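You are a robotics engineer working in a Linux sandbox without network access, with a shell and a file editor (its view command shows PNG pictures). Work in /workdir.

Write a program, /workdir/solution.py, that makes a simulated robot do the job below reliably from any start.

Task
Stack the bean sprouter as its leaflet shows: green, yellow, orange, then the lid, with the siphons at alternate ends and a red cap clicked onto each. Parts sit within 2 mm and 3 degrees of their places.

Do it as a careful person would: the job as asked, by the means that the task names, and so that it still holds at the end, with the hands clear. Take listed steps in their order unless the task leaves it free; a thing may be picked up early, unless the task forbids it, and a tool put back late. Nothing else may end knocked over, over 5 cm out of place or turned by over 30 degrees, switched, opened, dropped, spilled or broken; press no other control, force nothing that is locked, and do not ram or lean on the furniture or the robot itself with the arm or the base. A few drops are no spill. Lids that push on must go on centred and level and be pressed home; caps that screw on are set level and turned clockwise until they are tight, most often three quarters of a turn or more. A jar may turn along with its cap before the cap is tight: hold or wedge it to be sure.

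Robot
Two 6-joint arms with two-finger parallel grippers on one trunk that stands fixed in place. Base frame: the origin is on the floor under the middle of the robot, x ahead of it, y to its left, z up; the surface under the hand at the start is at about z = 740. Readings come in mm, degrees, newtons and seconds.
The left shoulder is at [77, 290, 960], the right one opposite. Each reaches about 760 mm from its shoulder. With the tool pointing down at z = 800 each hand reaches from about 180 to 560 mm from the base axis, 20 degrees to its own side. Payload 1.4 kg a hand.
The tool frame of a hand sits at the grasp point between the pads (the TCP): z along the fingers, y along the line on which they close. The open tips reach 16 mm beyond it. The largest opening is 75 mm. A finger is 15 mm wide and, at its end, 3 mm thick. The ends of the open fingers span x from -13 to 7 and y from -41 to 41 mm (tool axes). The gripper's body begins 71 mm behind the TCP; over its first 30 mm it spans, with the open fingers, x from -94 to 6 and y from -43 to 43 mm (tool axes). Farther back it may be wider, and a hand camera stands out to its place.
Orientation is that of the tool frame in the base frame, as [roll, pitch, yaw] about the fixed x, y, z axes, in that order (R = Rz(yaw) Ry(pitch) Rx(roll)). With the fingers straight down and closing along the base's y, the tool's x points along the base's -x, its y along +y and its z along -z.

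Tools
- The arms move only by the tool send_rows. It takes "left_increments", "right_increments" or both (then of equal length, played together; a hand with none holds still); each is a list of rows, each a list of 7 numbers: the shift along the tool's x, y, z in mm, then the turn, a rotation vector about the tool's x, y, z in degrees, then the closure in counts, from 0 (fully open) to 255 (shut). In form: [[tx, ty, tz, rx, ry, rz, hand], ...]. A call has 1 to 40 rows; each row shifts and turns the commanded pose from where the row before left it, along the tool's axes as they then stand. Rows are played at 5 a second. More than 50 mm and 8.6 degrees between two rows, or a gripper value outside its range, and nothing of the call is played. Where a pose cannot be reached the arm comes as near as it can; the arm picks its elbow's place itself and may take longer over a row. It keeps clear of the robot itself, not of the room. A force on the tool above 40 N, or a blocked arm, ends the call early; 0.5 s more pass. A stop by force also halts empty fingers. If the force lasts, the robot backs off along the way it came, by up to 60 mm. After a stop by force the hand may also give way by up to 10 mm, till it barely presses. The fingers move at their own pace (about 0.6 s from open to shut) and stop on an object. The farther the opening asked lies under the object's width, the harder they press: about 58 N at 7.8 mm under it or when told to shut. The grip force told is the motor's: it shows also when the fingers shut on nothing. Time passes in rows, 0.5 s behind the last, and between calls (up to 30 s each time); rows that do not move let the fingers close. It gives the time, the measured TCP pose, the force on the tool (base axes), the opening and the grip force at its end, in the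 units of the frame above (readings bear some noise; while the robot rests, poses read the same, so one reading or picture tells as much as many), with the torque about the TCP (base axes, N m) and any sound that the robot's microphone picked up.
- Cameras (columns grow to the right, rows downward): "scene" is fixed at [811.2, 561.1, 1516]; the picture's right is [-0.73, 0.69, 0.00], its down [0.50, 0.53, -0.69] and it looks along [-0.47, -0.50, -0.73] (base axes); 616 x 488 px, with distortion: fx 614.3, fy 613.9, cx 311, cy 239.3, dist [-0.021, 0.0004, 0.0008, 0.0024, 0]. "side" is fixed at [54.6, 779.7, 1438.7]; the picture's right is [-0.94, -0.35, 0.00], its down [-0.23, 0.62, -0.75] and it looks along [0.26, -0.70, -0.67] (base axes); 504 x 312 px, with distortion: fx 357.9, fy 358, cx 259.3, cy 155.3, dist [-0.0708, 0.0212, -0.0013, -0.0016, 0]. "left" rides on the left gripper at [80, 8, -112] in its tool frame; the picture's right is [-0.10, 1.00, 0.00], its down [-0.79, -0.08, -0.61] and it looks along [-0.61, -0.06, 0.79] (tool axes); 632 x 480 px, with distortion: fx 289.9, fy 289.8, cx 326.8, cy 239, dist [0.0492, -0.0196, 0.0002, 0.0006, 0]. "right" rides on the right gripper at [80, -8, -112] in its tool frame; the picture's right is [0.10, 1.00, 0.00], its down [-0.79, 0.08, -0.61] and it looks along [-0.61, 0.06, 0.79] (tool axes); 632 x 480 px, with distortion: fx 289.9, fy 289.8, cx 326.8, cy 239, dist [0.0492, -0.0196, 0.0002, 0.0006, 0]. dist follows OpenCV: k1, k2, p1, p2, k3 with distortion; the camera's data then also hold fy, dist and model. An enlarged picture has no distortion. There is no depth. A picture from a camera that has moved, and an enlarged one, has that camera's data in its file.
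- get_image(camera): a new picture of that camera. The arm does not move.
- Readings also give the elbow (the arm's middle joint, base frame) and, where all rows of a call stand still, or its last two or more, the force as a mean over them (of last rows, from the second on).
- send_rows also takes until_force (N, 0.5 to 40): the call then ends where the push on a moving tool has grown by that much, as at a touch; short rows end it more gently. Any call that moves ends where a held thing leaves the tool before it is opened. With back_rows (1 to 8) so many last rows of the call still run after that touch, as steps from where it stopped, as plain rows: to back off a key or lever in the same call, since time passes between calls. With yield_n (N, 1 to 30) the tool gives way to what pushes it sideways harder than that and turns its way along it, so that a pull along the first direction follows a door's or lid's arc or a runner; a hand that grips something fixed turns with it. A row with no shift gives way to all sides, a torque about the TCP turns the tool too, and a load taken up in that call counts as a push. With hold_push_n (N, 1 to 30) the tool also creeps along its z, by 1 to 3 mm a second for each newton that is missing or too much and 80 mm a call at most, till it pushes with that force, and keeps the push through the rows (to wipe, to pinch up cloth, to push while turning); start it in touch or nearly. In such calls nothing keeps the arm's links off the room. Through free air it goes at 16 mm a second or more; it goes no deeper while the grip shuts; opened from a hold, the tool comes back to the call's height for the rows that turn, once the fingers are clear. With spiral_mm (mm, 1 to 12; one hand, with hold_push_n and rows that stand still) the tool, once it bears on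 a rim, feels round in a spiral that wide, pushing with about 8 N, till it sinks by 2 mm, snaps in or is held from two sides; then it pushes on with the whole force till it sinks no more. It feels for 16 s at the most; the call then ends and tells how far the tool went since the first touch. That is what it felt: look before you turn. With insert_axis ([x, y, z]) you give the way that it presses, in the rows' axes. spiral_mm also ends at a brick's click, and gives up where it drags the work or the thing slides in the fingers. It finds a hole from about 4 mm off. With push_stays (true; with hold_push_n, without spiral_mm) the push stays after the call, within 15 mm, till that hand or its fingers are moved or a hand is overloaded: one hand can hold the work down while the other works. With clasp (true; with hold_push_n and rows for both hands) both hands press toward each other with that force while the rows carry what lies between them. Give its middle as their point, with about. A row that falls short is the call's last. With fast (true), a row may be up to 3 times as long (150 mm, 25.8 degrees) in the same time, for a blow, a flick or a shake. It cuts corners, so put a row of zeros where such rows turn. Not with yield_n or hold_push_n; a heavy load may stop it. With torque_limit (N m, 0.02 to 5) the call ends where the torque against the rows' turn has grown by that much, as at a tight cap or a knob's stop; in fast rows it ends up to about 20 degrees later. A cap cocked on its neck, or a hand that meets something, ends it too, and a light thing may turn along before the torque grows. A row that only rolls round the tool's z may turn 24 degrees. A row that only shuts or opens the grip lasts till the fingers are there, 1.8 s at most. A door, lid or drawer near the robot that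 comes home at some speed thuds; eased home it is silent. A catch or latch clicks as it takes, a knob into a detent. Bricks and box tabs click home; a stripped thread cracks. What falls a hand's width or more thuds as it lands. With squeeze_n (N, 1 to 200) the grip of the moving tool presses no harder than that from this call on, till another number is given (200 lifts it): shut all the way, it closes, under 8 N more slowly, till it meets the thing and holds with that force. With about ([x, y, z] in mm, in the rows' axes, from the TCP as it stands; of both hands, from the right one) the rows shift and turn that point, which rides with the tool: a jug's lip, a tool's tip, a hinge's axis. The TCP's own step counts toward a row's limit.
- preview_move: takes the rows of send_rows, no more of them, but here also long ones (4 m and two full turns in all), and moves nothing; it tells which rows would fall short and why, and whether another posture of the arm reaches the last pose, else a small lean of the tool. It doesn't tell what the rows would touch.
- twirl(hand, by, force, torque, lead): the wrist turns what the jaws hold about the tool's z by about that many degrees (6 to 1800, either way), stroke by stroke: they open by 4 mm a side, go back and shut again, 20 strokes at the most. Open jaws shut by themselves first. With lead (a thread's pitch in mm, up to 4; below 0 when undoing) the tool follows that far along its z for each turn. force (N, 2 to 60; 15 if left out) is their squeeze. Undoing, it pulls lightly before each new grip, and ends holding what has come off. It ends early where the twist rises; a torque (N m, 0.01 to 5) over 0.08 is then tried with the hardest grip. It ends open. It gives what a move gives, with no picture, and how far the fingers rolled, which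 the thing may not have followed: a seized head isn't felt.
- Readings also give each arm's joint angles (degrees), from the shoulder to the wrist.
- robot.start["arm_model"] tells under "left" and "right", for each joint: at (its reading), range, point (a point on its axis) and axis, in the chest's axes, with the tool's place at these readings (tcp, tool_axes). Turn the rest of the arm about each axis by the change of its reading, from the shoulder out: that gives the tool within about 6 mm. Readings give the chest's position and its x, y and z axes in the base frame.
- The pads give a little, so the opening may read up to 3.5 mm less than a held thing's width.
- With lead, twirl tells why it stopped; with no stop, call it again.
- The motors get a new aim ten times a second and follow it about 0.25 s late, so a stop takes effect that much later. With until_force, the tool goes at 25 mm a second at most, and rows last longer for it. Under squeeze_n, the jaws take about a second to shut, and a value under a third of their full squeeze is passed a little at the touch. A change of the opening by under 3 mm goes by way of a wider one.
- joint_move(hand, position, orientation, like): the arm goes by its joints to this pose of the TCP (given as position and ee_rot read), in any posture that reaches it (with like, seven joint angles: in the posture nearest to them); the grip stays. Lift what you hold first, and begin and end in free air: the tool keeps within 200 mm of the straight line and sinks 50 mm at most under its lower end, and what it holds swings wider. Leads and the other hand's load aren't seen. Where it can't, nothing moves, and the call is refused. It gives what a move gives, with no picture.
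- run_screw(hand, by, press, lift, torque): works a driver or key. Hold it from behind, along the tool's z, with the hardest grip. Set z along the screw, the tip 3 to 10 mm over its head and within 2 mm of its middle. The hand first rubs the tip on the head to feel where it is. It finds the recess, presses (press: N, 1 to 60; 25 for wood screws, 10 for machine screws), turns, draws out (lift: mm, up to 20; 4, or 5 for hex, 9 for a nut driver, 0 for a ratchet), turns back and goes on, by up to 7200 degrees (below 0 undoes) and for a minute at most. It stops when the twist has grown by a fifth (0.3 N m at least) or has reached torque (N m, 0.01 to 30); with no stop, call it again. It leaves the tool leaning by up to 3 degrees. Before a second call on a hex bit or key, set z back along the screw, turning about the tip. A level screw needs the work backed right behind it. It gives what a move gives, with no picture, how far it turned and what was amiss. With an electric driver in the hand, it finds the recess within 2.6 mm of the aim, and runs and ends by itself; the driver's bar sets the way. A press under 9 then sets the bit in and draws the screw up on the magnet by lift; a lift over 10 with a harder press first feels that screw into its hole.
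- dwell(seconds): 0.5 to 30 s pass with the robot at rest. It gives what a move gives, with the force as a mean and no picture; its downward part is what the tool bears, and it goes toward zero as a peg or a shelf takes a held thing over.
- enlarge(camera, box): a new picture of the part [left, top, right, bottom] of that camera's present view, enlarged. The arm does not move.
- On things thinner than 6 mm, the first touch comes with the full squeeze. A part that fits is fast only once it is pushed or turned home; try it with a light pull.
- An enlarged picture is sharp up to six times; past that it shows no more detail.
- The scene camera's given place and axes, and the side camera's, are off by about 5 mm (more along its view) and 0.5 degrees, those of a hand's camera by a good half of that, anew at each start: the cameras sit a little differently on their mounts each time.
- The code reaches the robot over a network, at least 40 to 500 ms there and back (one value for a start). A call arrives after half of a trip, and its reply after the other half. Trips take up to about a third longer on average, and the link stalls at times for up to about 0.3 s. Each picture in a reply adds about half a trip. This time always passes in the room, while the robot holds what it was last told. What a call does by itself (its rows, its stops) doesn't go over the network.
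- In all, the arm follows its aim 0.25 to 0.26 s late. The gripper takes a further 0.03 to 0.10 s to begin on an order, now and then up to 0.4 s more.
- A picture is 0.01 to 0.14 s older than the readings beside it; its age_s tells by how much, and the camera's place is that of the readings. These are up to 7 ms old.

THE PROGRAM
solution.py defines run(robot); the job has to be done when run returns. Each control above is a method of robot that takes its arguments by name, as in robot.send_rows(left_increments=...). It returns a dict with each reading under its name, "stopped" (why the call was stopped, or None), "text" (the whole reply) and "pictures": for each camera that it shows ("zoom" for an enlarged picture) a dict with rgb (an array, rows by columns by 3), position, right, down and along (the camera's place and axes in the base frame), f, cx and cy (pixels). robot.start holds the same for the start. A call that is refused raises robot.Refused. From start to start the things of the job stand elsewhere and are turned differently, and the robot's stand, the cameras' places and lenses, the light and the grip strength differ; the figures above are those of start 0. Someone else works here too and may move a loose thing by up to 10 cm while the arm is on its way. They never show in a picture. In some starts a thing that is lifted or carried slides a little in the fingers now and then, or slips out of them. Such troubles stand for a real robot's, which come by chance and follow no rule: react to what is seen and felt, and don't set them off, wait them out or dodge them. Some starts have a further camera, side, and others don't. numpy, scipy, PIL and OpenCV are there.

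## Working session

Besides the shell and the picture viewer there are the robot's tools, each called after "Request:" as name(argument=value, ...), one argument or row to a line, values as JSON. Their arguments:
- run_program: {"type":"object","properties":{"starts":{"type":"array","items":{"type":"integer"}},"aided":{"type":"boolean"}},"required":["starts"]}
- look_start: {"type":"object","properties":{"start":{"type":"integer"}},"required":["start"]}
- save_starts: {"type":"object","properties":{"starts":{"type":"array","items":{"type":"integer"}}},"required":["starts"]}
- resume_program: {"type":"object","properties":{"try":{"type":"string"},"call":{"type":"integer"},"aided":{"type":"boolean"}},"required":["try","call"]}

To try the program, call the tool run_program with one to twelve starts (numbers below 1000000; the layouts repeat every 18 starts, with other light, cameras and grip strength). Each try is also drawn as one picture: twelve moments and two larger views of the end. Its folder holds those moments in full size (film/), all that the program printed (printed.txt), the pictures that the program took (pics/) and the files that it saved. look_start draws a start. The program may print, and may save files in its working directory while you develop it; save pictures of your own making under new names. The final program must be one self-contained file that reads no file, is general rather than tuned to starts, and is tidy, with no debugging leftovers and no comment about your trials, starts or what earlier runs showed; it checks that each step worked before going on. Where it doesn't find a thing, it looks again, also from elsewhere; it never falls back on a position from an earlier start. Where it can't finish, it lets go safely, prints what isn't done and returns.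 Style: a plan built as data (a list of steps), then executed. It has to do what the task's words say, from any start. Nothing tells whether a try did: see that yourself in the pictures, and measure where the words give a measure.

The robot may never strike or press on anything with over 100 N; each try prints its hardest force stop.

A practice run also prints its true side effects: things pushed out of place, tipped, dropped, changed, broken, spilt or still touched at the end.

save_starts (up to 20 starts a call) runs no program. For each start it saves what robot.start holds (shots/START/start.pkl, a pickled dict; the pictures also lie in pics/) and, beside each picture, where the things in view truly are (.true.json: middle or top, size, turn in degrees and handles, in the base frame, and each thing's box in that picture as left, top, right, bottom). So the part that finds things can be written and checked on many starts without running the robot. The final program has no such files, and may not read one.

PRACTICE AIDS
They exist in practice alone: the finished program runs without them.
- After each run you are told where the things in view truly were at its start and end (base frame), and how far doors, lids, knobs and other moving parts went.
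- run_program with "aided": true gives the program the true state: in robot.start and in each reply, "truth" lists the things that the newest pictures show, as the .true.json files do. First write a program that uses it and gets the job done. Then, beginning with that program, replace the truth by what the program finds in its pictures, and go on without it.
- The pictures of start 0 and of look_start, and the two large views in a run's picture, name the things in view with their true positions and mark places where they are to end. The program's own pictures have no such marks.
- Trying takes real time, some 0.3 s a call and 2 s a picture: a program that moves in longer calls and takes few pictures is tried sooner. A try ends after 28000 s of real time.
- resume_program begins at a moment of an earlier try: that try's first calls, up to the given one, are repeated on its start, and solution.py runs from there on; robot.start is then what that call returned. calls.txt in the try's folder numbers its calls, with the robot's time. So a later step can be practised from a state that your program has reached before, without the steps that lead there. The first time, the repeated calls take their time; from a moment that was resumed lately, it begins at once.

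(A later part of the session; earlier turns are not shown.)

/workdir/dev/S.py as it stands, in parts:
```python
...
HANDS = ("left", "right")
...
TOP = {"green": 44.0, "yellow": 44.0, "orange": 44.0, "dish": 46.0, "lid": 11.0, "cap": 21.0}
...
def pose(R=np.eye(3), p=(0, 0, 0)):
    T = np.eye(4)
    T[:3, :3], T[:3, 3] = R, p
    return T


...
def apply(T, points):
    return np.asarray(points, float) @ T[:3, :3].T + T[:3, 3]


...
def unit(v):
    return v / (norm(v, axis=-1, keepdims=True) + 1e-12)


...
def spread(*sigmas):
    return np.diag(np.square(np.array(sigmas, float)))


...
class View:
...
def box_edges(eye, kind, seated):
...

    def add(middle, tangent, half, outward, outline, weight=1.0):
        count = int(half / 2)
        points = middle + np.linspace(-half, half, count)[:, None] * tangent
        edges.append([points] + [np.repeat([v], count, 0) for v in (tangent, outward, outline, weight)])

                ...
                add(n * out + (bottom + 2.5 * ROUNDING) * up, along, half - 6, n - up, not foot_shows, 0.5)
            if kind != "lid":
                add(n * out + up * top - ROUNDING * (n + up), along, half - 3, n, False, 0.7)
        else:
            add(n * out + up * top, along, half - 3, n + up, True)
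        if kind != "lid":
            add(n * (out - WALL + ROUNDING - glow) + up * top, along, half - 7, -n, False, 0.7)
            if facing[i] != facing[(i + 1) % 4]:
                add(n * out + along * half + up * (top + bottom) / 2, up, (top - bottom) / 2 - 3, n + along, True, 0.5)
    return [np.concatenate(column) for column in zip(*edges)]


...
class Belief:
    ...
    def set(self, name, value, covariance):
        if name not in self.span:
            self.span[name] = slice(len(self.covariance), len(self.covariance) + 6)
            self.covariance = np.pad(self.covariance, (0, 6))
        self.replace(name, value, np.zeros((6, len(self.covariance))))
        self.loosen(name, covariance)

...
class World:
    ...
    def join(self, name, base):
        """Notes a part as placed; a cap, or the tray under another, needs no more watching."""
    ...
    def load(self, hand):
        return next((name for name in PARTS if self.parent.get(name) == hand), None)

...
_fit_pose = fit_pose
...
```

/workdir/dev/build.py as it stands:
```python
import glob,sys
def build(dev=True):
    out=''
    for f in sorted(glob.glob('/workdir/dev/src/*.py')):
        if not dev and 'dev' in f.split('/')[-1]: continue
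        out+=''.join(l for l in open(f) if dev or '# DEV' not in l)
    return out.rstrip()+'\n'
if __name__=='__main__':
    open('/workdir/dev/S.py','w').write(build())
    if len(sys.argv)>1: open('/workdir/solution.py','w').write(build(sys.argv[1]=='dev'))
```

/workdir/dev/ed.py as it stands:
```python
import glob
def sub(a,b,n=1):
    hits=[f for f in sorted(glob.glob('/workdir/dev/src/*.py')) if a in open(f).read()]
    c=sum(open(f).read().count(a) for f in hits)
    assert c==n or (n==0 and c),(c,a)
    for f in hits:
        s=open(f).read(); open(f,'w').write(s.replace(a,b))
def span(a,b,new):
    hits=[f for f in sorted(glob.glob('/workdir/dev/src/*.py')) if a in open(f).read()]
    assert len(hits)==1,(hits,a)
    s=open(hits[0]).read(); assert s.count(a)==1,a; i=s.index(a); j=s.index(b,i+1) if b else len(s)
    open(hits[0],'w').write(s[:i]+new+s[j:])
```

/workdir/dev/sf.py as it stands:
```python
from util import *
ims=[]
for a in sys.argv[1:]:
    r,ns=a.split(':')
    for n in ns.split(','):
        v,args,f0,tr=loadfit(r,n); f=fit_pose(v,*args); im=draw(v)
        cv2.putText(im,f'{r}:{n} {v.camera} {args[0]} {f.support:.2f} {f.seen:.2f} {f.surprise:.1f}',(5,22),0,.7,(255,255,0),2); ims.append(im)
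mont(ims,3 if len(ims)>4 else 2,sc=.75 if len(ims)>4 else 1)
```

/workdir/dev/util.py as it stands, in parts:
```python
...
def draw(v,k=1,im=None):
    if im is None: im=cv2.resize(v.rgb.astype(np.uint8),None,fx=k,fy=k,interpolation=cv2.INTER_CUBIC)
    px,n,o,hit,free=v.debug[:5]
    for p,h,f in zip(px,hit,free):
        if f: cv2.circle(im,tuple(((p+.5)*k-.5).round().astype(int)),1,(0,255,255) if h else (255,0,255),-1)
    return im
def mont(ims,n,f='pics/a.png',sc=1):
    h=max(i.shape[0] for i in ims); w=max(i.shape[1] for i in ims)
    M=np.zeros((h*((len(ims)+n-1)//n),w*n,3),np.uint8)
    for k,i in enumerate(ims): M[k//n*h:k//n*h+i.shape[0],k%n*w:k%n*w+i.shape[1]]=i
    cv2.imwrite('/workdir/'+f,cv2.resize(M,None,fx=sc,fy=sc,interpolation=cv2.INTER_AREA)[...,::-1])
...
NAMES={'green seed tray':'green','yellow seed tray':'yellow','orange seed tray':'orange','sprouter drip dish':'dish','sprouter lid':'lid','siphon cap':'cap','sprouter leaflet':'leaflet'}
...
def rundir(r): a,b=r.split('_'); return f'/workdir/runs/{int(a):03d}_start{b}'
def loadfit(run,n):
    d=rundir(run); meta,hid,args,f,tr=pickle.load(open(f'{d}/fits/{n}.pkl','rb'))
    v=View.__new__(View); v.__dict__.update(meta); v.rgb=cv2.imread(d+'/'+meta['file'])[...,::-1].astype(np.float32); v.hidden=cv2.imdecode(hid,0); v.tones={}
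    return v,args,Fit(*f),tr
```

```bash
cd /workdir && W=150 dev/lg 22_8 195 260 'zzz' | head -130
```

```text
197 fit#404 left yellow sup 0.86 seen 0.48 sur 0.4 sc 1.8 d [0 0 0 -0.1 0 0] true [446 172 875] -104 tilt 0 err [7.4 3.5 -1.8]
197 fit#405 right green sup 0.83 seen 0.69 sur 0.8 sc 2 d [0.8 0.5 4.1 0 -0.3 0] true [448 175 800] 76 tilt 0 err [6.5 3.3 4.3]
197 fit#406 right green sup 0.83 seen 0.69 sur 0.6 sc 2 d [0.7 0.5 4.1 0 -0.3 0] true [448 175 800] 76 tilt 0 err [6.5 3.3 4.3]
197 fit#407 right green sup 0.83 seen 0.69 sur 0.6 sc 2 d [0.7 0.4 4.4 -0.1 -0.4 0] true [448 175 800] 76 tilt 0 err [6.5 3.2 4.5]
197 fit#408 right yellow sup 0.62 seen 0.68 sur 1.4 sc 2.1 d [1.7 0 3.4 -0.2 0.1 0] true [446 172 875] -104 tilt 0 err [7 1.9 1.6]
197 fit#409 right yellow sup 0.64 seen 0.68 sur 1 sc 2.1 d [2.4 0.1 3.6 -0.2 0.1 0] true [446 172 875] -104 tilt 0 err [6.9 1.2 1.8]
197 fit#410 right yellow sup 0.71 seen 0.67 sur 1.2 sc 2.1 d [5.3 0.3 4.4 -0.3 0 0.1] true [446 172 875] -104 tilt 0 err [6.5 -1.6 2.6]
197 loosened left offsets right yellow
197 loosened right offsets right yellow
197 loosened yellow right yellow
197 fit#411 scene yellow sup 0.95 seen 0.25 sur 1.2 sc 2.6 d [-4.4 -2.6 1.3 -0.2 0.4 0.1] true [446 172 875] -104 tilt 0 err [6.3 3.3 2.5]
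197 fit#412 left yellow sup 0.86 seen 0.48 sur 0.7 sc 1.8 d [-0.4 0.8 -1.6 0 -0.1 -0.2] true [446 172 875] -104 tilt 0 err [7.1 3.5 0.8]
197 fit#413 right green sup 0.75 seen 0.71 sur 1.3 sc 2 d [2.5 0.6 0.5 -0.1 -0.3 0.1] true [448 175 800] 76 tilt 0 err [6.9 5 0.6]
197 fit#414 right green sup 0.85 seen 0.71 sur 0.6 sc 2 d [3 0.7 0.2 -0.1 -0.3 0.1] true [448 175 800] 76 tilt 0 err [6.9 5.5 0.4]
197 fit#415 right green sup 0.86 seen 0.71 sur 0.5 sc 2 d [3.1 0.7 0.1 -0.1 -0.3 0.1] true [448 175 800] 76 tilt 0 err [6.9 5.7 0.2]
197 loosened right offsets right green
197 fit#416 right yellow sup 0.61 seen 0.69 sur 0.8 sc 2.1 d [0.2 0.6 -1 0 -0.2 -0.1] true [446 172 875] -104 tilt 0 err [7.1 2.9 0.9]
197 fit#417 right yellow sup 0.69 seen 0.69 sur 0.5 sc 2.1 d [2.6 0.9 -0.5 0 -0.3 -0.1] true [446 172 875] -104 tilt 0 err [6.8 0.6 1.3]
197 fit#418 right yellow sup 0.66 seen 0.69 sur 0.4 sc 2.1 d [2.3 0.9 -0.5 0 -0.3 -0.1] true [446 172 875] -104 tilt 0 err [6.8 0.9 1.3]
197 fit#419 scene yellow sup 0.95 seen 0.25 sur 0.2 sc 2.6 d [0 0 0 0 0 0] true [446 172 875] -104 tilt 0 err [6.9 3.2 0.8]
198 rows left 7 [396.6 192.5 860.5] F [0.5 -1.1 -0.2] gap 2.3 
199 rows left 9 [396.6 192.9 858.3] F [0.4 0.3 -0.2] gap 2.3 
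200 rows left 10 [397.2 191.9 856.9] F [-0.4 -0.7 0.9] gap 2.3 
202 fit#420 left yellow sup 0.92 seen 0.48 sur 0.1 sc 1.8 d [0 0 0 0 0 0] true [448 175 847] -104 tilt 0 err [7.1 2.2 0]
202 fit#421 right green sup 0.81 seen 0.51 sur 0.2 sc 2.2 d [0.1 0.1 -0.1 0 0 0] true [448 175 800] 76 tilt 0 err [6.7 2.6 0.1]
202 fit#422 right green sup 0.81 seen 0.51 sur 0.2 sc 2.2 d [0.5 0.2 -0.4 0 0 0] true [448 175 800] 76 tilt 0 err [6.8 3 -0.2]
202 fit#423 right green sup 0.80 seen 0.51 sur 0.2 sc 2.2 d [0.7 0.2 -0.6 -0.1 0 0] true [448 175 800] 76 tilt 0 err [6.8 3.3 -0.4]
202 fit#424 right yellow sup 0.63 seen 0.74 sur 0.6 sc 2.3 d [-0.2 -0.4 0.2 0 -0.1 0.1] true [448 175 847] -104 tilt 0 err [6.7 2.6 0.3]
202 fit#425 right yellow sup 0.72 seen 0.74 sur 0.9 sc 2.3 d [3 -0.1 1.4 0 -0.3 0.1] true [448 175 847] -104 tilt 0 err [6.3 -0.6 1.4]
202 fit#426 right yellow sup 0.75 seen 0.74 sur 0.8 sc 2.3 d [4.3 0 1.9 -0.1 -0.4 0.2] true [448 175 847] -104 tilt 0 err [6.1 -1.8 1.9]
202 loosened left offsets right yellow
202 loosened right offsets right yellow
202 fit#427 left yellow sup 0.92 seen 0.48 sur 0.1 sc 1.8 d [0 0 0 0 0 0] true [448 175 847] -104 tilt 0 err [7.3 0.3 0.7]
202 fit#428 right green sup 0.78 seen 0.51 sur 0.5 sc 2.2 d [0.8 -1.1 -0.4 -0.2 -0.1 0] true [448 175 800] 76 tilt 0 err [8 3 -0.2]
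202 fit#429 right green sup 0.80 seen 0.51 sur 0.5 sc 2.2 d [1.3 -1 -0.7 -0.2 -0.1 0] true [448 175 800] 76 tilt 0 err [8 3.5 -0.5]
202 fit#430 right green sup 0.81 seen 0.51 sur 0.4 sc 2.2 d [1.6 -1 -1.1 -0.2 0 0] true [448 175 800] 76 tilt 0 err [8.1 3.8 -0.9]
202 fit#431 right yellow sup 0.72 seen 0.74 sur 0.5 sc 2.3 d [0.8 0.1 0.3 0 0 0] true [448 175 847] -104 tilt 0 err [6.3 -0.6 1.3]
202 fit#432 right yellow sup 0.74 seen 0.74 sur 0.5 sc 2.3 d [1.9 0.1 0.7 -0.1 -0.1 0] true [448 175 847] -104 tilt 0 err [6.1 -1.7 1.7]
202 fit#433 right yellow sup 0.74 seen 0.74 sur 0.4 sc 2.3 d [2.3 0.2 0.9 -0.2 -0.2 0.1] true [448 175 847] -104 tilt 0 err [6 -2.1 1.9]
202 miss [2.9 0.5 11.9 -0.1 -0.4 0.2] relerr [-0.6 -2.9 0.9]
203 rows left 10 [396.2 195.3 857.3] F [-0.1 0.3 1.2] gap 2.3 
204 rows left 10 [397.7 194.8 856.9] F [0.3 0 -0.1] gap 2.3 
206 fit#434 left yellow sup 0.92 seen 0.48 sur 0.1 sc 1.8 d [0 0 0 0 0 0] true [448 177 847] -104 tilt 0 err [6.8 0.5 1.2]
206 fit#435 right green sup 0.81 seen 0.51 sur 0.2 sc 2.2 d [0.2 0.1 -0.2 0 0 0] true [448 175 800] 76 tilt 0 err [6.8 2.7 0]
206 fit#436 right green sup 0.83 seen 0.51 sur 0.3 sc 2.2 d [0.7 0.1 -0.5 0 0 0] true [448 175 800] 76 tilt 0 err [6.9 3.2 -0.3]
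206 fit#437 right green sup 0.82 seen 0.51 sur 0.3 sc 2.2 d [1 0.2 -0.9 -0.1 0.1 0] true [448 175 800] 76 tilt 0 err [6.9 3.6 -0.6]
206 fit#438 right yellow sup 0.76 seen 0.75 sur 0.4 sc 2.3 d [0.8 0.2 0.1 0 -0.1 0] true [448 177 847] -104 tilt 0 err [6.8 -0.5 1.4]
206 fit#439 right yellow sup 0.75 seen 0.74 sur 0.4 sc 2.3 d [1.4 0.2 0.3 -0.1 -0.1 0] true [448 177 847] -104 tilt 0 err [6.7 -1 1.6]
206 fit#440 right yellow sup 0.75 seen 0.74 sur 0.3 sc 2.3 d [1.7 0.2 0.4 -0.1 -0.1 0] true [448 177 847] -104 tilt 0 err [6.7 -1.3 1.7]
206 miss [0.6 0.6 12.1 0 0 0] relerr [0 -2.8 1.1]
207 rows left 10 [397.1 196 855.6] F [-0.8 -1.7 0.7] gap 2.3 
208 rows left 10 [396.9 195.3 856.8] F [1 -0.4 0.3] gap 2.3 
210 fit#441 left yellow sup 0.92 seen 0.48 sur 0.1 sc 1.8 d [0 0 0 0 0 0] true [447 178 847] -104 tilt 0 err [7 -0.7 1.1]
210 fit#442 right green sup 0.82 seen 0.51 sur 0.6 sc 2.2 d [0.5 0.3 0.2 0 0 0] true [448 175 800] 76 tilt 0 err [6.6 3 0.4]
210 fit#443 right green sup 0.82 seen 0.51 sur 0.3 sc 2.2 d [0.9 0.3 0 0 -0.1 0] true [448 175 800] 76 tilt 0 err [6.7 3.4 0.2]
210 fit#444 right green sup 0.82 seen 0.51 sur 0.2 sc 2.2 d [1.2 0.4 -0.3 -0.1 0 0] true [448 175 800] 76 tilt 0 err [6.7 3.7 -0.1]
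210 fit#445 right yellow sup 0.76 seen 0.74 sur 0.3 sc 2.3 d [0.1 -0.2 0 0 0.1 0] true [447 178 847] -104 tilt 0 err [6.7 -0.9 1.2]
210 fit#446 right yellow sup 0.75 seen 0.74 sur 0.2 sc 2.3 d [0.5 -0.2 0.2 0 0 0.1] true [447 178 847] -104 tilt 0 err [6.7 -1.2 1.3]
210 fit#447 right yellow sup 0.74 seen 0.74 sur 0.1 sc 2.3 d [0.6 -0.2 0.3 0 0 0.1] true [447 178 847] -104 tilt 0 err [6.6 -1.4 1.4]
210 miss [0.3 -0.6 11.9 -0.1 0.1 0.1] relerr [-0.1 -3.3 0.9]
211 rows left 5 [398 199.6 849.6] F [-1.4 -3 8.3] gap 2.3 
213 fit#448 left yellow sup 0.89 seen 0.48 sur 0.3 sc 1.8 d [0 0.1 0.2 0.1 0 0] true [449 183 841] -104 tilt 3 err [6.1 -1.4 0.2]
213 fit#449 right green sup 0.68 seen 0.51 sur 2.9 sc 2.2 d [0.9 0.1 0.8 -0.1 0.1 -0.2] true [448 175 801] 75 tilt 1 err [6.9 3.4 0.1]
213 fit#450 right green sup 0.72 seen 0.51 sur 0.9 sc 2.2 d [0.7 0.2 1.4 0 0 -0.3] true [448 175 801] 75 tilt 1 err [6.8 3.2 0.6]
213 fit#451 right green sup 0.73 seen 0.51 sur 0.5 sc 2.2 d [1.4 0.2 0.8 -0.3 0.1 -0.5] true [448 175 801] 75 tilt 1 err [6.9 3.9 0.1]
213 fit#452 right yellow sup 0.79 seen 0.66 sur 0.9 sc 2.3 d [-0.7 0.4 0.8 0.1 0.4 0] true [449 183 841] -104 tilt 3 err [6.6 -1 0.8]
213 fit#453 right yellow sup 0.83 seen 0.66 sur 0.8 sc 2.2 d [-3.9 0.2 -0.4 0.2 0.6 -0.1] true [449 183 841] -104 tilt 3 err [7.1 2.2 -0.3]
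213 fit#454 right yellow sup 0.78 seen 0.65 sur 0.4 sc 2.2 d [-2.9 0.5 1 0.1 -0.3 0.2] true [449 183 841] -104 tilt 3 err [7.2 1.4 1]
213 enter [-5.3 0.5 5.5 0.3 2.2 0.1] relerr [-0.1 -3.9 1.5]
214 rows left 11 [396.2 191.2 849.7] F [1 0.4 0.2] gap 2.3 
215 rows left 11 [396.6 193.5 853.3] F [-1.7 -0.8 0] gap 2.3 
216 rows left 10 [395.4 196.5 855.2] F [0.6 -0.3 -0.3] gap 2.3 
217 rows left 10 [397.4 196 855.5] F [0 -0.3 0.2] gap 2.3 
219 fit#455 left yellow sup 0.94 seen 0.48 sur 0.5 sc 1.8 d [0 0 -0.1 -0.1 0 0] true [448 178 845] -104 tilt 0 err [6.6 -0.2 2.2]
219 fit#456 right green sup 0.75 seen 0.52 sur 2.2 sc 2.2 d [-0.6 0.3 -0.8 0.1 -0.1 0] true [448 174 800] 76 tilt 0 err [6.2 3.4 -0.5]
219 fit#457 right green sup 0.84 seen 0.52 sur 0.3 sc 2.2 d [-0.6 0.4 -1.3 0 0.1 0] true [448 174 800] 76 tilt 0 err [6.1 3.6 -1.1]
219 fit#458 right green sup 0.84 seen 0.52 sur 0.3 sc 2.2 d [-0.5 0.4 -1.4 0 0.1 0] true [448 174 800] 76 tilt 0 err [6.1 3.6 -1.1]
219 loosened right offsets right green
219 fit#459 right yellow sup 0.79 seen 0.74 sur 0.7 sc 2.3 d [0.6 -0.2 0.6 -0.1 -0.1 0] true [448 178 845] -104 tilt 0 err [6.4 -0.7 2.9]
219 fit#460 right yellow sup 0.80 seen 0.74 sur 0.4 sc 2.3 d [1.3 -0.1 0.9 -0.2 -0.2 0] true [448 178 845] -104 tilt 0 err [6.3 -1.3 3.2]
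219 fit#461 right yellow sup 0.79 seen 0.74 sur 0.3 sc 2.3 d [1.5 -0.1 1 -0.2 -0.2 0.1] true [448 178 845] -104 tilt 0 err [6.3 -1.5 3.2]
219 fit#462 left yellow sup 0.94 seen 0.48 sur 0.3 sc 1.8 d [0 0 -0.1 0 0 0] true [448 178 845] -104 tilt 0 err [6.4 -0.6 2.7]
219 fit#463 right green sup 0.84 seen 0.51 sur 0.1 sc 2.2 d [0.1 0 -0.1 0 0 0] true [448 174 800] 76 tilt 0 err [6.7 4 0.2]
219 fit#464 right green sup 0.84 seen 0.51 sur 0.1 sc 2.2 d [0.2 0 -0.1 0 0 0] true [448 174 800] 76 tilt 0 err [6.7 4.1 0.1]
219 fit#465 right green sup 0.84 seen 0.51 sur 0.1 sc 2.2 d [0.2 0 -0.1 0 0 0] true [448 174 800] 76 tilt 0 err [6.7 4.2 0.1]
219 fit#466 right yellow sup 0.79 seen 0.75 sur 0.3 sc 2.3 d [0.4 0 0.2 0 0 0] true [448 178 845] -104 tilt 0 err [6.3 -0.9 2.9]
219 fit#467 right yellow sup 0.78 seen 0.74 sur 0.2 sc 2.3 d [0.8 0 0.3 -0.1 -0.1 0] true [448 178 845] -104 tilt 0 err [6.3 -1.3 3.1]
219 fit#468 right yellow sup 0.79 seen 0.74 sur 0.2 sc 2.3 d [0.9 0.1 0.4 -0.1 -0.1 0] true [448 178 845] -104 tilt 0 err [6.3 -1.5 3.2]
219 miss [0.8 0.2 11.7 -0.2 -0.4 0] relerr [-0.3 -4.8 2.7]
220 rows left 10 [397.5 197.5 856] F [0 -0.6 -0.9] gap 2.3 
221 rows left 10 [397.1 196 855.8] F [-0.9 -0.1 0.3] gap 2.3 
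223 fit#469 left yellow sup 0.95 seen 0.47 sur 0.2 sc 1.8 d [0 0 0 0 0 0] true [448 178 846] -104 tilt 0 err [6.2 -0.8 2.3]
223 fit#470 right green sup 0.84 seen 0.51 sur 0.1 sc 2.2 d [0.1 0 0 0 0 0] true [448 174 800] 76 tilt 0 err [6.7 4 0.2]
223 fit#471 right green sup 0.84 seen 0.51 sur 0.1 sc 2.2 d [0.2 0 -0.1 0 0 0] true [448 174 800] 76 tilt 0 err [6.7 4.2 0.1]
223 fit#472 right green sup 0.84 seen 0.51 sur 0.1 sc 2.2 d [0.3 0 -0.2 -0.1 0 0] true [448 174 800] 76 tilt 0 err [6.7 4.2 0]
223 fit#473 right yellow sup 0.75 seen 0.74 sur 0.3 sc 2.3 d [0.2 0.1 -0.1 0 -0.1 0] true [448 178 846] -104 tilt 0 err [6.3 -1 2.2]
223 fit#474 right yellow sup 0.76 seen 0.74 sur 0.1 sc 2.3 d [0.1 0.1 -0.1 0 -0.1 0] true [448 178 846] -104 tilt 0 err [6.3 -0.9 2.2]
223 fit#475 right yellow sup 0.75 seen 0.74 sur 0 sc 2.3 d [0.1 0.1 -0.1 0 -0.1 0] true [448 178 846] -104 tilt 0 err [6.3 -0.9 2.2]
223 miss [0.7 0.3 12.1 0 0.1 0] relerr [-0.4 -4.9 2.1]
224 rows left 5 [398.1 201.4 848.8] F [-1.2 -3.3 9.6] gap 2.3 
226 fit#476 left yellow sup 0.90 seen 0.47 sur 0.1 sc 1.8 d [0 0 0.1 0 0 0] true [449 184 841] -105 tilt 3 err [6.4 -1.4 0.4]
226 fit#477 right green sup 0.72 seen 0.52 sur 1.5 sc 2.2 d [0.4 0.3 0.4 0 0.1 -0.2] true [447 175 800] 75 tilt 0 err [7.5 3.5 0.6]
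226 fit#478 right green sup 0.81 seen 0.52 sur 0.6 sc 2.2 d [0.6 0.4 0.5 0.1 0 -0.3] true [447 175 800] 75 tilt 0 err [7.5 3.6 0.7]
226 fit#479 right green sup 0.90 seen 0.45 sur 0.3 sc 2.2 d [1 0.4 0.1 -0.2 0.1 -0.5] true [447 175 800] 75 tilt 0 err [7.5 4.1 0.3]
226 loosened right offsets right green
226 loosened green right green
226 fit#480 right yellow sup 0.78 seen 0.64 sur 2.1 sc 2.2 d [-3.4 0.4 1.8 0.1 -0.4 0.1] true [449 184 841] -105 tilt 3 err [7.6 1.9 2.4]
226 fit#481 right yellow sup 0.78 seen 0.64 sur 1.2 sc 2.2 d [-3.3 0.4 1.8 0.1 -0.4 0.1] true [449 184 841] -105 tilt 3 err [7.6 1.8 2.4]
226 fit#482 right yellow sup 0.80 seen 0.64 sur 0.5 sc 2.2 d [-3.7 0.4 1.7 0.1 -0.4 0.1] true [449 184 841] -105 tilt 3 err [7.6 2.2 2.3]
226 fit#483 left yellow sup 0.92 seen 0.48 sur 0.3 sc 1.8 d [0 0 0 0 0.1 0] true [449 184 841] -105 tilt 3 err [7.1 -1.4 1.4]
226 fit#484 right green sup 0.96 seen 0.42 sur 0.3 sc 2.2 d [0.1 0.1 -0.2 0 0.1 0] true [447 175 800] 75 tilt 0 err [6.6 0.2 -0.1]
226 fit#485 right yellow sup 0.78 seen 0.66 sur 0.5 sc 2.2 d [-0.1 0 0 0 -0.1 0] true [449 184 841] -105 tilt 3 err [7.2 -1.2 1.6]
226 fit#486 right yellow sup 0.79 seen 0.66 sur 0.2 sc 2.2 d [-0.3 -0.1 -0.1 -0.1 -0.1 0] true [449 184 841] -105 tilt 3 err [7.2 -1.1 1.5]
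226 fit#487 right yellow sup 0.78 seen 0.67 sur 0.6 sc 2.2 d [-2.3 -0.5 -2.1 0.1 1.1 -0.4] true [449 184 841] -105 tilt 3 err [7.1 0.6 -0.4]
226 enter [-8.9 1.1 6.4 0.4 1.8 0.3] relerr [0.5 -1.4 1.4]
227 rows left 10 [395.2 189.2 850.5] F [0.5 0.1 8.3] gap 2.3 
228 rows left 10 [395.2 191.6 852.2] F [1.2 -2 7.5] gap 2.3 
229 rows left 10 [395.4 193.5 852.5] F [-1 -0.5 0] gap 2.3 
230 rows left 10 [395.9 194.6 852.8] F [-0.1 0 0] gap 2.3 
232 fit#488 left yellow sup 0.91 seen 0.48 sur 0.4 sc 1.8 d [0 0.1 0 0 -0.1 0] true [446 177 843] -105 tilt 1 err [7.5 -1.9 3.3]
232 fit#489 right green sup 0.82 seen 0.51 sur 0.9 sc 2.2 d [-0.1 0.1 -0.2 0 -0.1 0] true [447 175 800] 75 tilt 0 err [6.6 0 0]
232 fit#490 right green sup 0.81 seen 0.51 sur 0.1 sc 2.2 d [-0.1 0.3 -0.5 0.1 0.1 0] true [447 175 800] 75 tilt 0 err [6.4 0.1 -0.4]
232 fit#491 right green sup 0.81 seen 0.51 sur 0.1 sc 2.2 d [0 0.3 -0.6 0.1 0.1 0] true [447 175 800] 75 tilt 0 err [6.4 0.2 -0.5]
232 fit#492 right yellow sup 0.73 seen 0.76 sur 1.8 sc 2.3 d [2 -0.5 -2 -0.1 -0.5 0] true [446 177 843] -105 tilt 1 err [6.6 -3.5 1.4]
232 fit#493 right yellow sup 0.77 seen 0.76 sur 0.8 sc 2.3 d [-0.8 -0.7 -3 0 -0.3 0] true [446 177 843] -105 tilt 1 err [7 -0.9 0.3]
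232 fit#494 right yellow sup 0.77 seen 0.76 sur 0.6 sc 2.3 d [-1.2 -0.7 -3.2 0.1 -0.3 -0.1] true [446 177 843] -105 tilt 1 err [7 -0.5 0.1]
232 miss [2.1 -0.2 8.5 0 -0.9 -0.1] relerr [-0.1 -3.8 1.5]
233 rows left 10 [396.3 196.1 856.2] F [-0.1 -0.5 0.6] gap 2.3 
234 rows left 10 [395.6 195.2 855.5] F [0.7 0.1 1.2] gap 2.3 
235 rows left 10 [396.3 196 856.3] F [0.4 0.2 -0.4] gap 2.3 
```

```bash
cd /workdir && python3 dev/sf.py 22_8:424,426,421,420 && cat dev/util.py
```

```text
import sys; sys.path.insert(0,'/workdir/dev')
import pickle, json, glob, time
from S import *
import base
np.set_printoptions(precision=2,suppress=True,linewidth=200)
def draw(v,k=1,im=None):
    if im is None: im=cv2.resize(v.rgb.astype(np.uint8),None,fx=k,fy=k,interpolation=cv2.INTER_CUBIC)
    px,n,o,hit,free=v.debug[:5]
    for p,h,f in zip(px,hit,free):
        if f: cv2.circle(im,tuple(((p+.5)*k-.5).round().astype(int)),1,(0,255,255) if h else (255,0,255),-1)
    return im
def mont(ims,n,f='pics/a.png',sc=1):
    h=max(i.shape[0] for i in ims); w=max(i.shape[1] for i in ims)
    M=np.zeros((h*((len(ims)+n-1)//n),w*n,3),np.uint8)
    for k,i in enumerate(ims): M[k//n*h:k//n*h+i.shape[0],k%n*w:k%n*w+i.shape[1]]=i
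    cv2.imwrite('/workdir/'+f,cv2.resize(M,None,fx=sc,fy=sc,interpolation=cv2.INTER_AREA)[...,::-1])
def loadpic(f):
    p=json.load(open(f.replace('.png','.json'))); p['rgb']=cv2.imread(f)[...,::-1].copy(); return p
NAMES={'green seed tray':'green','yellow seed tray':'yellow','orange seed tray':'orange','sprouter drip dish':'dish','sprouter lid':'lid','siphon cap':'cap','sprouter leaflet':'leaflet'}
def start(s):
    st=pickle.load(open(f'/workdir/shots/{s}/start.pkl','rb')); th={}
    for f in glob.glob(f'/workdir/shots/{s}/pics/*.true.json'):
        for t in json.load(open(f))['things']: th[(t['name'],tuple(t['centre']))]=t
    return st,things(th.values())
def things(ts):
    out={'cap':[]}
    for t in ts:
        k=NAMES.get(t['name']); T=level(*t['centre'][:2],t['foot_top_z'][0],t['yaw'])
        if k=='cap': out[k].append(T)
        elif k: out[k]=T
    return out
def rundir(r): a,b=r.split('_'); return f'/workdir/runs/{int(a):03d}_start{b}'
def loadfit(run,n):
    d=rundir(run); meta,hid,args,f,tr=pickle.load(open(f'{d}/fits/{n}.pkl','rb'))
    v=View.__new__(View); v.__dict__.update(meta); v.rgb=cv2.imread(d+'/'+meta['file'])[...,::-1].astype(np.float32); v.hidden=cv2.imdecode(hid,0); v.tones={}
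    return v,args,Fit(*f),tr
```

View /workdir/pics/a.png

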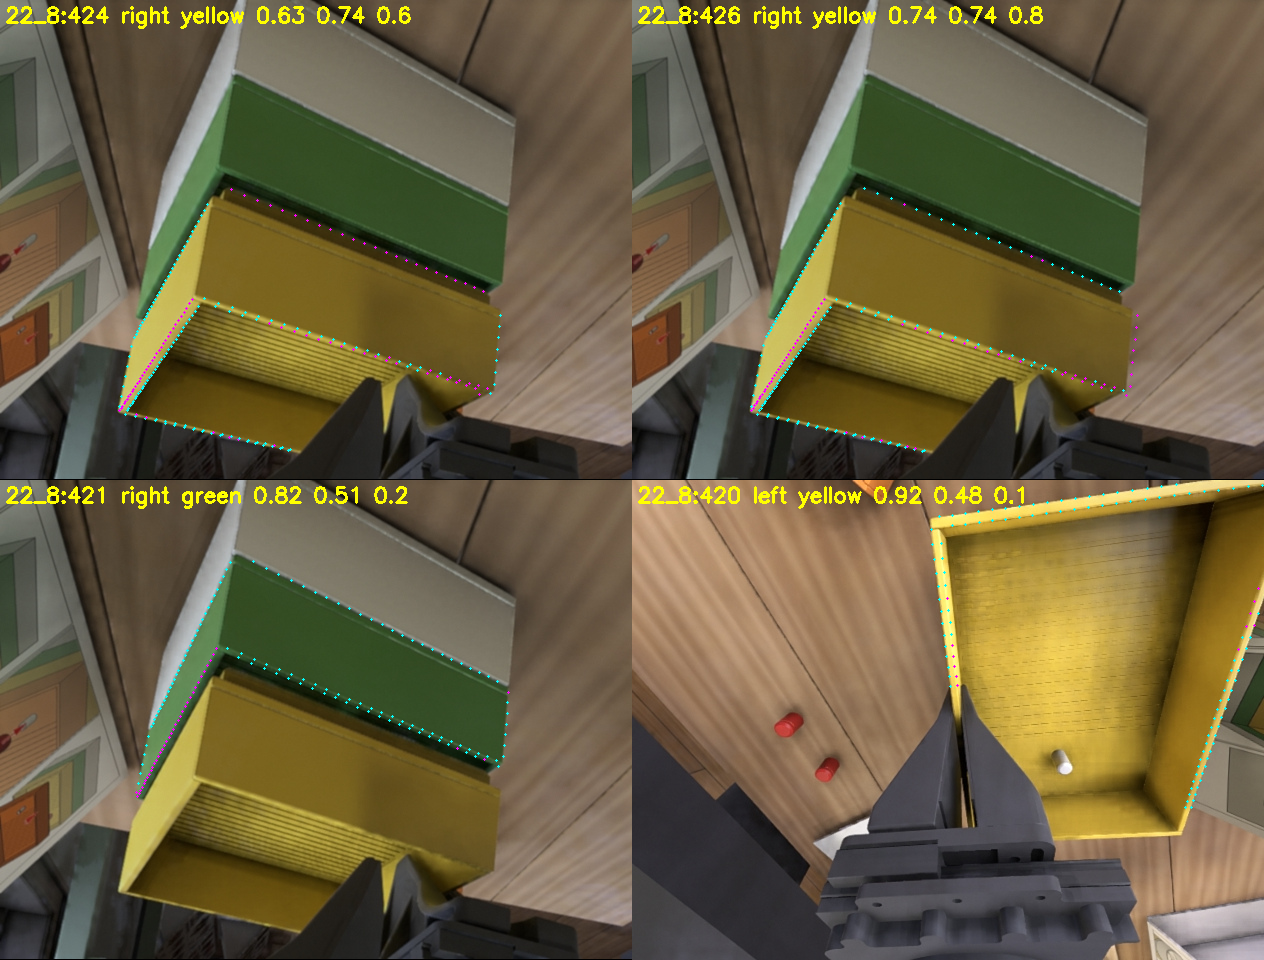

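```bash
cd /workdir && cat > dev/ev2.py <<'EOF'
# relative pose errors of two boxes in one picture
from util import *
import S, os, collections
from multiprocessing import Pool
def pairs(r):
    d=rundir(r); by=collections.defaultdict(dict)
    for f in sorted(glob.glob(d+'/fits/*.pkl'),key=lambda f:int(f.split('/')[-1][:-4])):
        meta,hid,args,fit,tr=pickle.load(open(f,'rb'))
        if args[0] in TOP and args[0]!='cap' and fit[3]>.3 and fit[2]>.55 and meta['dist'].any()==False: by[meta['file']].setdefault(args[0],(int(f.split('/')[-1][:-4]),args[1]))
    out=[]
    for k,v in by.items():
        if len(v)==2:
            (a,(na,A)),(b,(nb,B))=sorted(v.items(),key=lambda kv:kv[1][1][2,3])
            if norm((A-B)[:2,3])<12 and B[2,3]-A[2,3]<60: out.append((r,na,nb))
    return out
def one(p):
    r,na,nb=p; res=[]
    for n in (na,nb):
        v,args,f0,tr=loadfit(r,n); kind,guess,doubt,start,reach,*rest=args
        ts=[t for t in tr if NAMES.get(t['name'])==kind]
        if not ts: return None
        f=S._fit_pose(v,kind,guess,spread(3,3,3,.3,.3,.5),start,5,*rest)
        res.append((apply(f.pose,(0,0,(32 if kind=='lid' else TOP[kind])/2))-ts[0]['centre'],f.support,f.pose))
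    e=res[1][0]-res[0][0]; d=unit(f.pose[:3,3]-v.pose[:3,3]); s=unit(np.cross(d,(0,0,1))); u=np.cross(s,d)
    return p,v.camera,kind,[e@s,e@u,e@d,res[0][1],res[1][1],res[1][2][2,3]-res[0][2][2,3],norm(f.pose[:3,3]-v.pose[:3,3])]
if __name__=='__main__':
    runs=sys.argv[1:]; key='/tmp/pairs_'+'_'.join(runs)
    if not os.path.exists(key): pickle.dump([p for r in runs for p in pairs(r)],open(key,'wb'))
    ps=pickle.load(open(key,'rb')); ps=ps[::max(1,len(ps)//220)]
    cv2.setNumThreads(1)
    with Pool(2) as P: R=[x for x in P.map(one,ps) if x]
    pickle.dump(R,open('/tmp/ev2.pkl','wb'))
    for name,sel in (('hand',lambda x:x[1] in HANDS),('scene',lambda x:x[1]=='scene'),('side',lambda x:x[1]=='side')):
      for up in (1,0):
        a=np.array([x[3] for x in R if sel(x) and (x[3][5]>41)==up])
        if len(a): print(name,'up' if up else 'in',len(a),'mean',a[:,:3].mean(0),'rms',np.sqrt((a[:,:3]**2).mean(0)),'max',np.abs(a[:,:3]).max(0),'sup',a[:,3:5].mean(0),np.percentile(a[:,3:5],5,axis=0))
EOF
python3 dev/build.py; export OMP_NUM_THREADS=1 OPENBLAS_NUM_THREADS=1; time python3 dev/ev2.py 22_3 22_7 22_8 22_9 22_10 22_11 20_1 20_2 20_4 20_5
```

```text
hand up 279 mean [-0.42  0.59  0.18] rms [1.31 1.47 3.52] max [ 4.82  4.88 13.79] sup [0.79 0.75] [0.63 0.56]
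hand in 117 mean [-0.06  0.11  0.66] rms [1.22 1.34 3.39] max [ 6.9   4.72 14.83] sup [0.78 0.83] [0.52 0.64]
scene in 15 mean [ 0.11  0.43 -0.6 ] rms [0.5  0.65 0.97] max [1.05 1.47 1.88] sup [0.81 0.94] [0.67 0.85]
side in 25 mean [-0.62 -0.14 -0.82] rms [2.88 1.83 1.49] max [14.06  8.81  3.06] sup [0.8  0.87] [0.53 0.65]
real	0m19.695s
user	0m34.250s
sys	0m1.824s
```

```bash
cd /workdir && cat > dev/ev2show.py <<'EOF'
from util import *
import S
R=pickle.load(open('/tmp/ev2.pkl','rb'))
R.sort(key=lambda x:-norm(np.array(x[3][:3])*(1,1,.4)))
seen=set(); ims=[]; skip=int(sys.argv[1]) if len(sys.argv)>1 else 0
for p,cam,kind,e in R:
    k=(p[0],cam,kind)
    if k in seen: continue
    seen.add(k)
    if len(seen)<=skip: continue
    im=None
    for n in p[1:]:
        v,args,f0,tr=loadfit(p[0],n); kd,guess,doubt,start,reach,*rest=args
        f=S._fit_pose(v,kd,guess,spread(3,3,3,.3,.3,.5),start,5,*rest); im=draw(v,1,im)
    cv2.putText(im,f'{p} {cam} {np.round(e[:5],1)}',(5,22),0,.55,(255,255,0),2); ims.append(im)
    if len(ims)==6: break
mont(ims,3)
EOF
python3 dev/ev2show.py
```

```text
(no output)
```

View /workdir/pics/a.png

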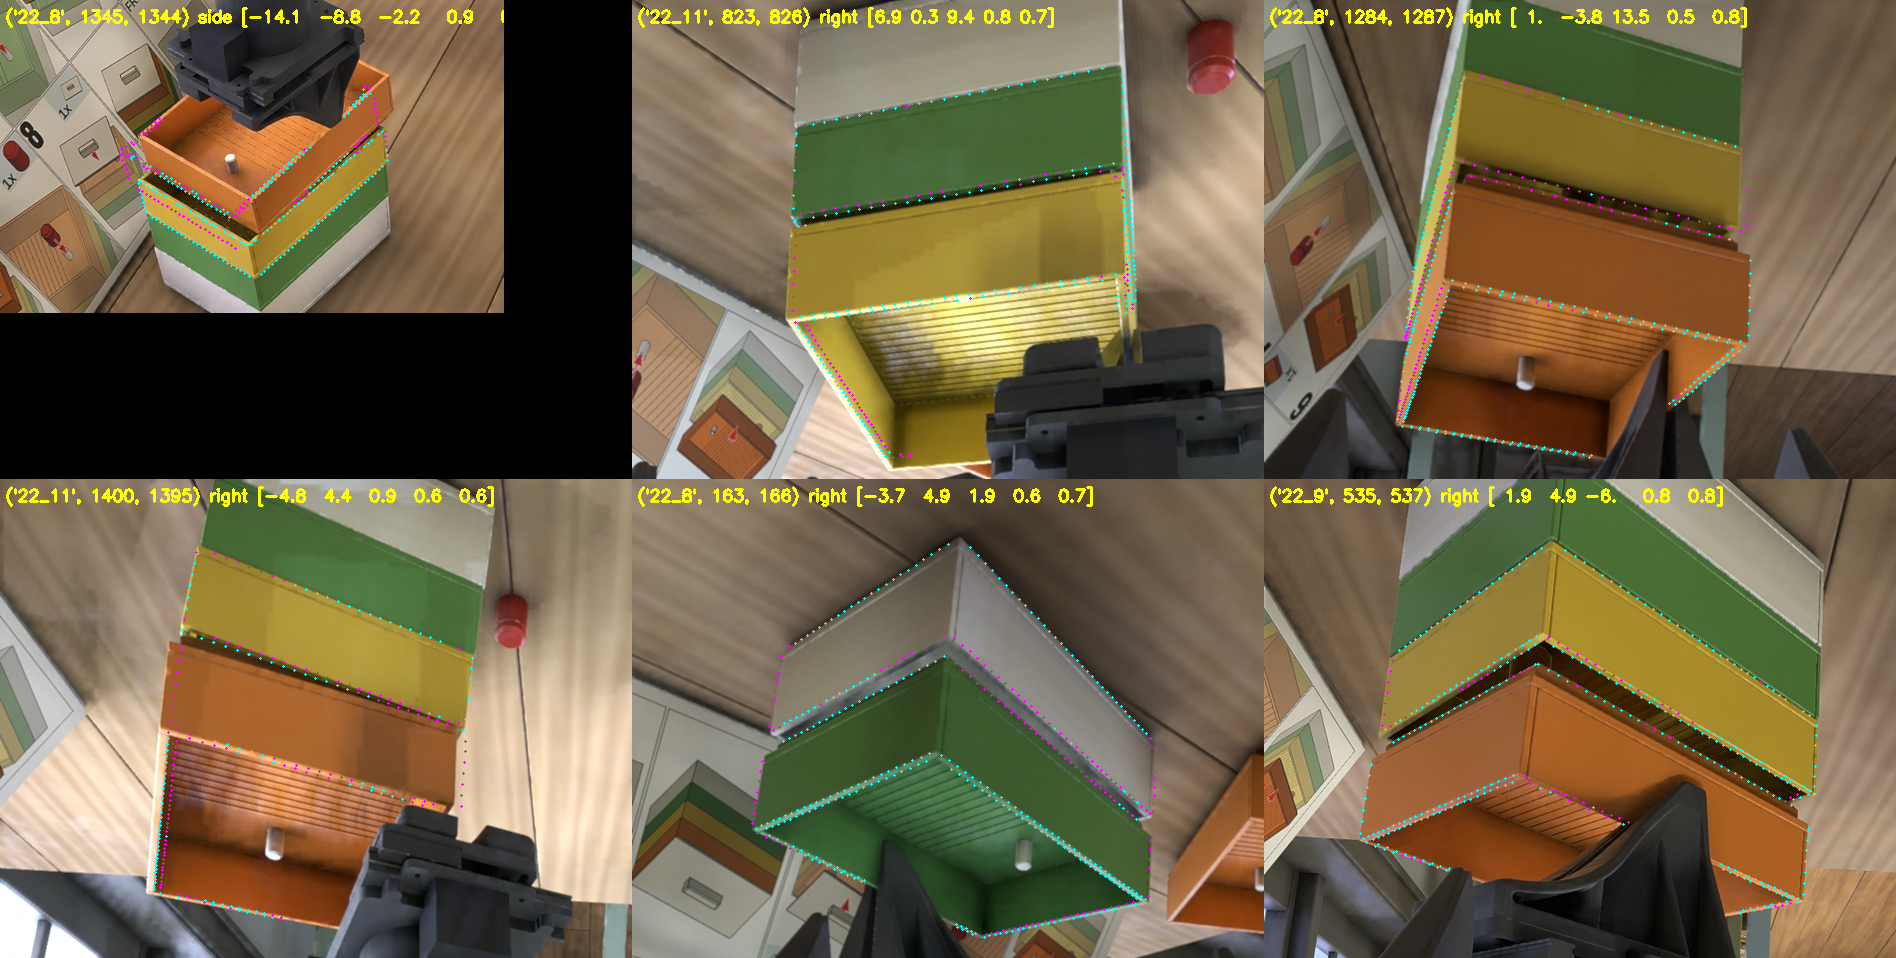

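```bash
cd /workdir && export OMP_NUM_THREADS=1 OPENBLAS_NUM_THREADS=1; sed -i "s/        if not ts: return None/        if not ts or ts[0].get('tilt'): return None/; s/spread(3,3,3,.3,.3,.5)/spread(3,3,3,.5,.5,.7)/" dev/ev2.py; sed -i "s/spread(3,3,3,.3,.3,.5)/spread(3,3,3,.5,.5,.7)/" dev/ev2show.py
cat > dev/e2 <<'EOF'
#!/bin/bash
cd /workdir; export OMP_NUM_THREADS=1 OPENBLAS_NUM_THREADS=1; python3 dev/build.py; python3 dev/ev2.py 22_3 22_7 22_8 22_9 22_10 22_11 20_1 20_2 20_4 20_5
EOF
chmod +x dev/e2; cp -r dev/src /tmp/src_ctx4; dev/e2
cd dev && python3 - <<'EOF'
from ed import *
sub("""    def add(middle, tangent, half, outward, outline, weight=1.0):
        count = int(half / 2)
""","""    def add(middle, tangent, half, outward, outline, weight=1.0):
        count = 30
""")
sub("(top - bottom) / 2 - 3, n + along, True, 0.5)","(top - bottom) / 2 - 3, n + along, True)")
EOF
echo; ./e2
```

```text
hand up 128 mean [-0.45  0.52 -0.45] rms [1.26 1.02 3.29] max [4.76 4.89 7.91] sup [0.81 0.79] [0.65 0.58]
hand in 86 mean [0.1  0.41 0.03] rms [1.1  1.12 2.13] max [ 3.04  4.36 10.14] sup [0.79 0.88] [0.44 0.73]
scene in 15 mean [ 0.1   0.41 -0.5 ] rms [0.47 0.63 0.83] max [0.98 1.45 1.47] sup [0.81 0.94] [0.66 0.85]
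side in 24 mean [-0.07  0.27 -0.71] rms [0.61 0.51 1.36] max [1.45 0.97 2.98] sup [0.81 0.89] [0.65 0.75]

hand up 130 mean [-0.14  0.72 -0.89] rms [0.96 1.19 2.05] max [5.08 6.35 5.83] sup [0.84 0.79] [0.64 0.66]
hand in 84 mean [-0.02  0.48 -0.24] rms [0.97 1.14 2.09] max [3.18 4.94 7.45] sup [0.87 0.9 ] [0.68 0.76]
scene in 15 mean [ 0.12  0.5  -0.78] rms [0.41 0.69 1.46] max [0.81 1.34 3.83] sup [0.85 0.94] [0.7  0.85]
side up 4 mean [ 0.34  0.57 -4.45] rms [0.37 0.8  4.47] max [0.49 1.19 4.73] sup [0.92 0.92] [0.86 0.86]
side in 20 mean [-0.14  0.35 -0.79] rms [0.56 0.57 1.84] max [1.08 1.11 3.59] sup [0.86 0.89] [0.69 0.68]
```

```bash
cd /workdir && python3 dev/ev2show.py
```

```text
(no output)
```

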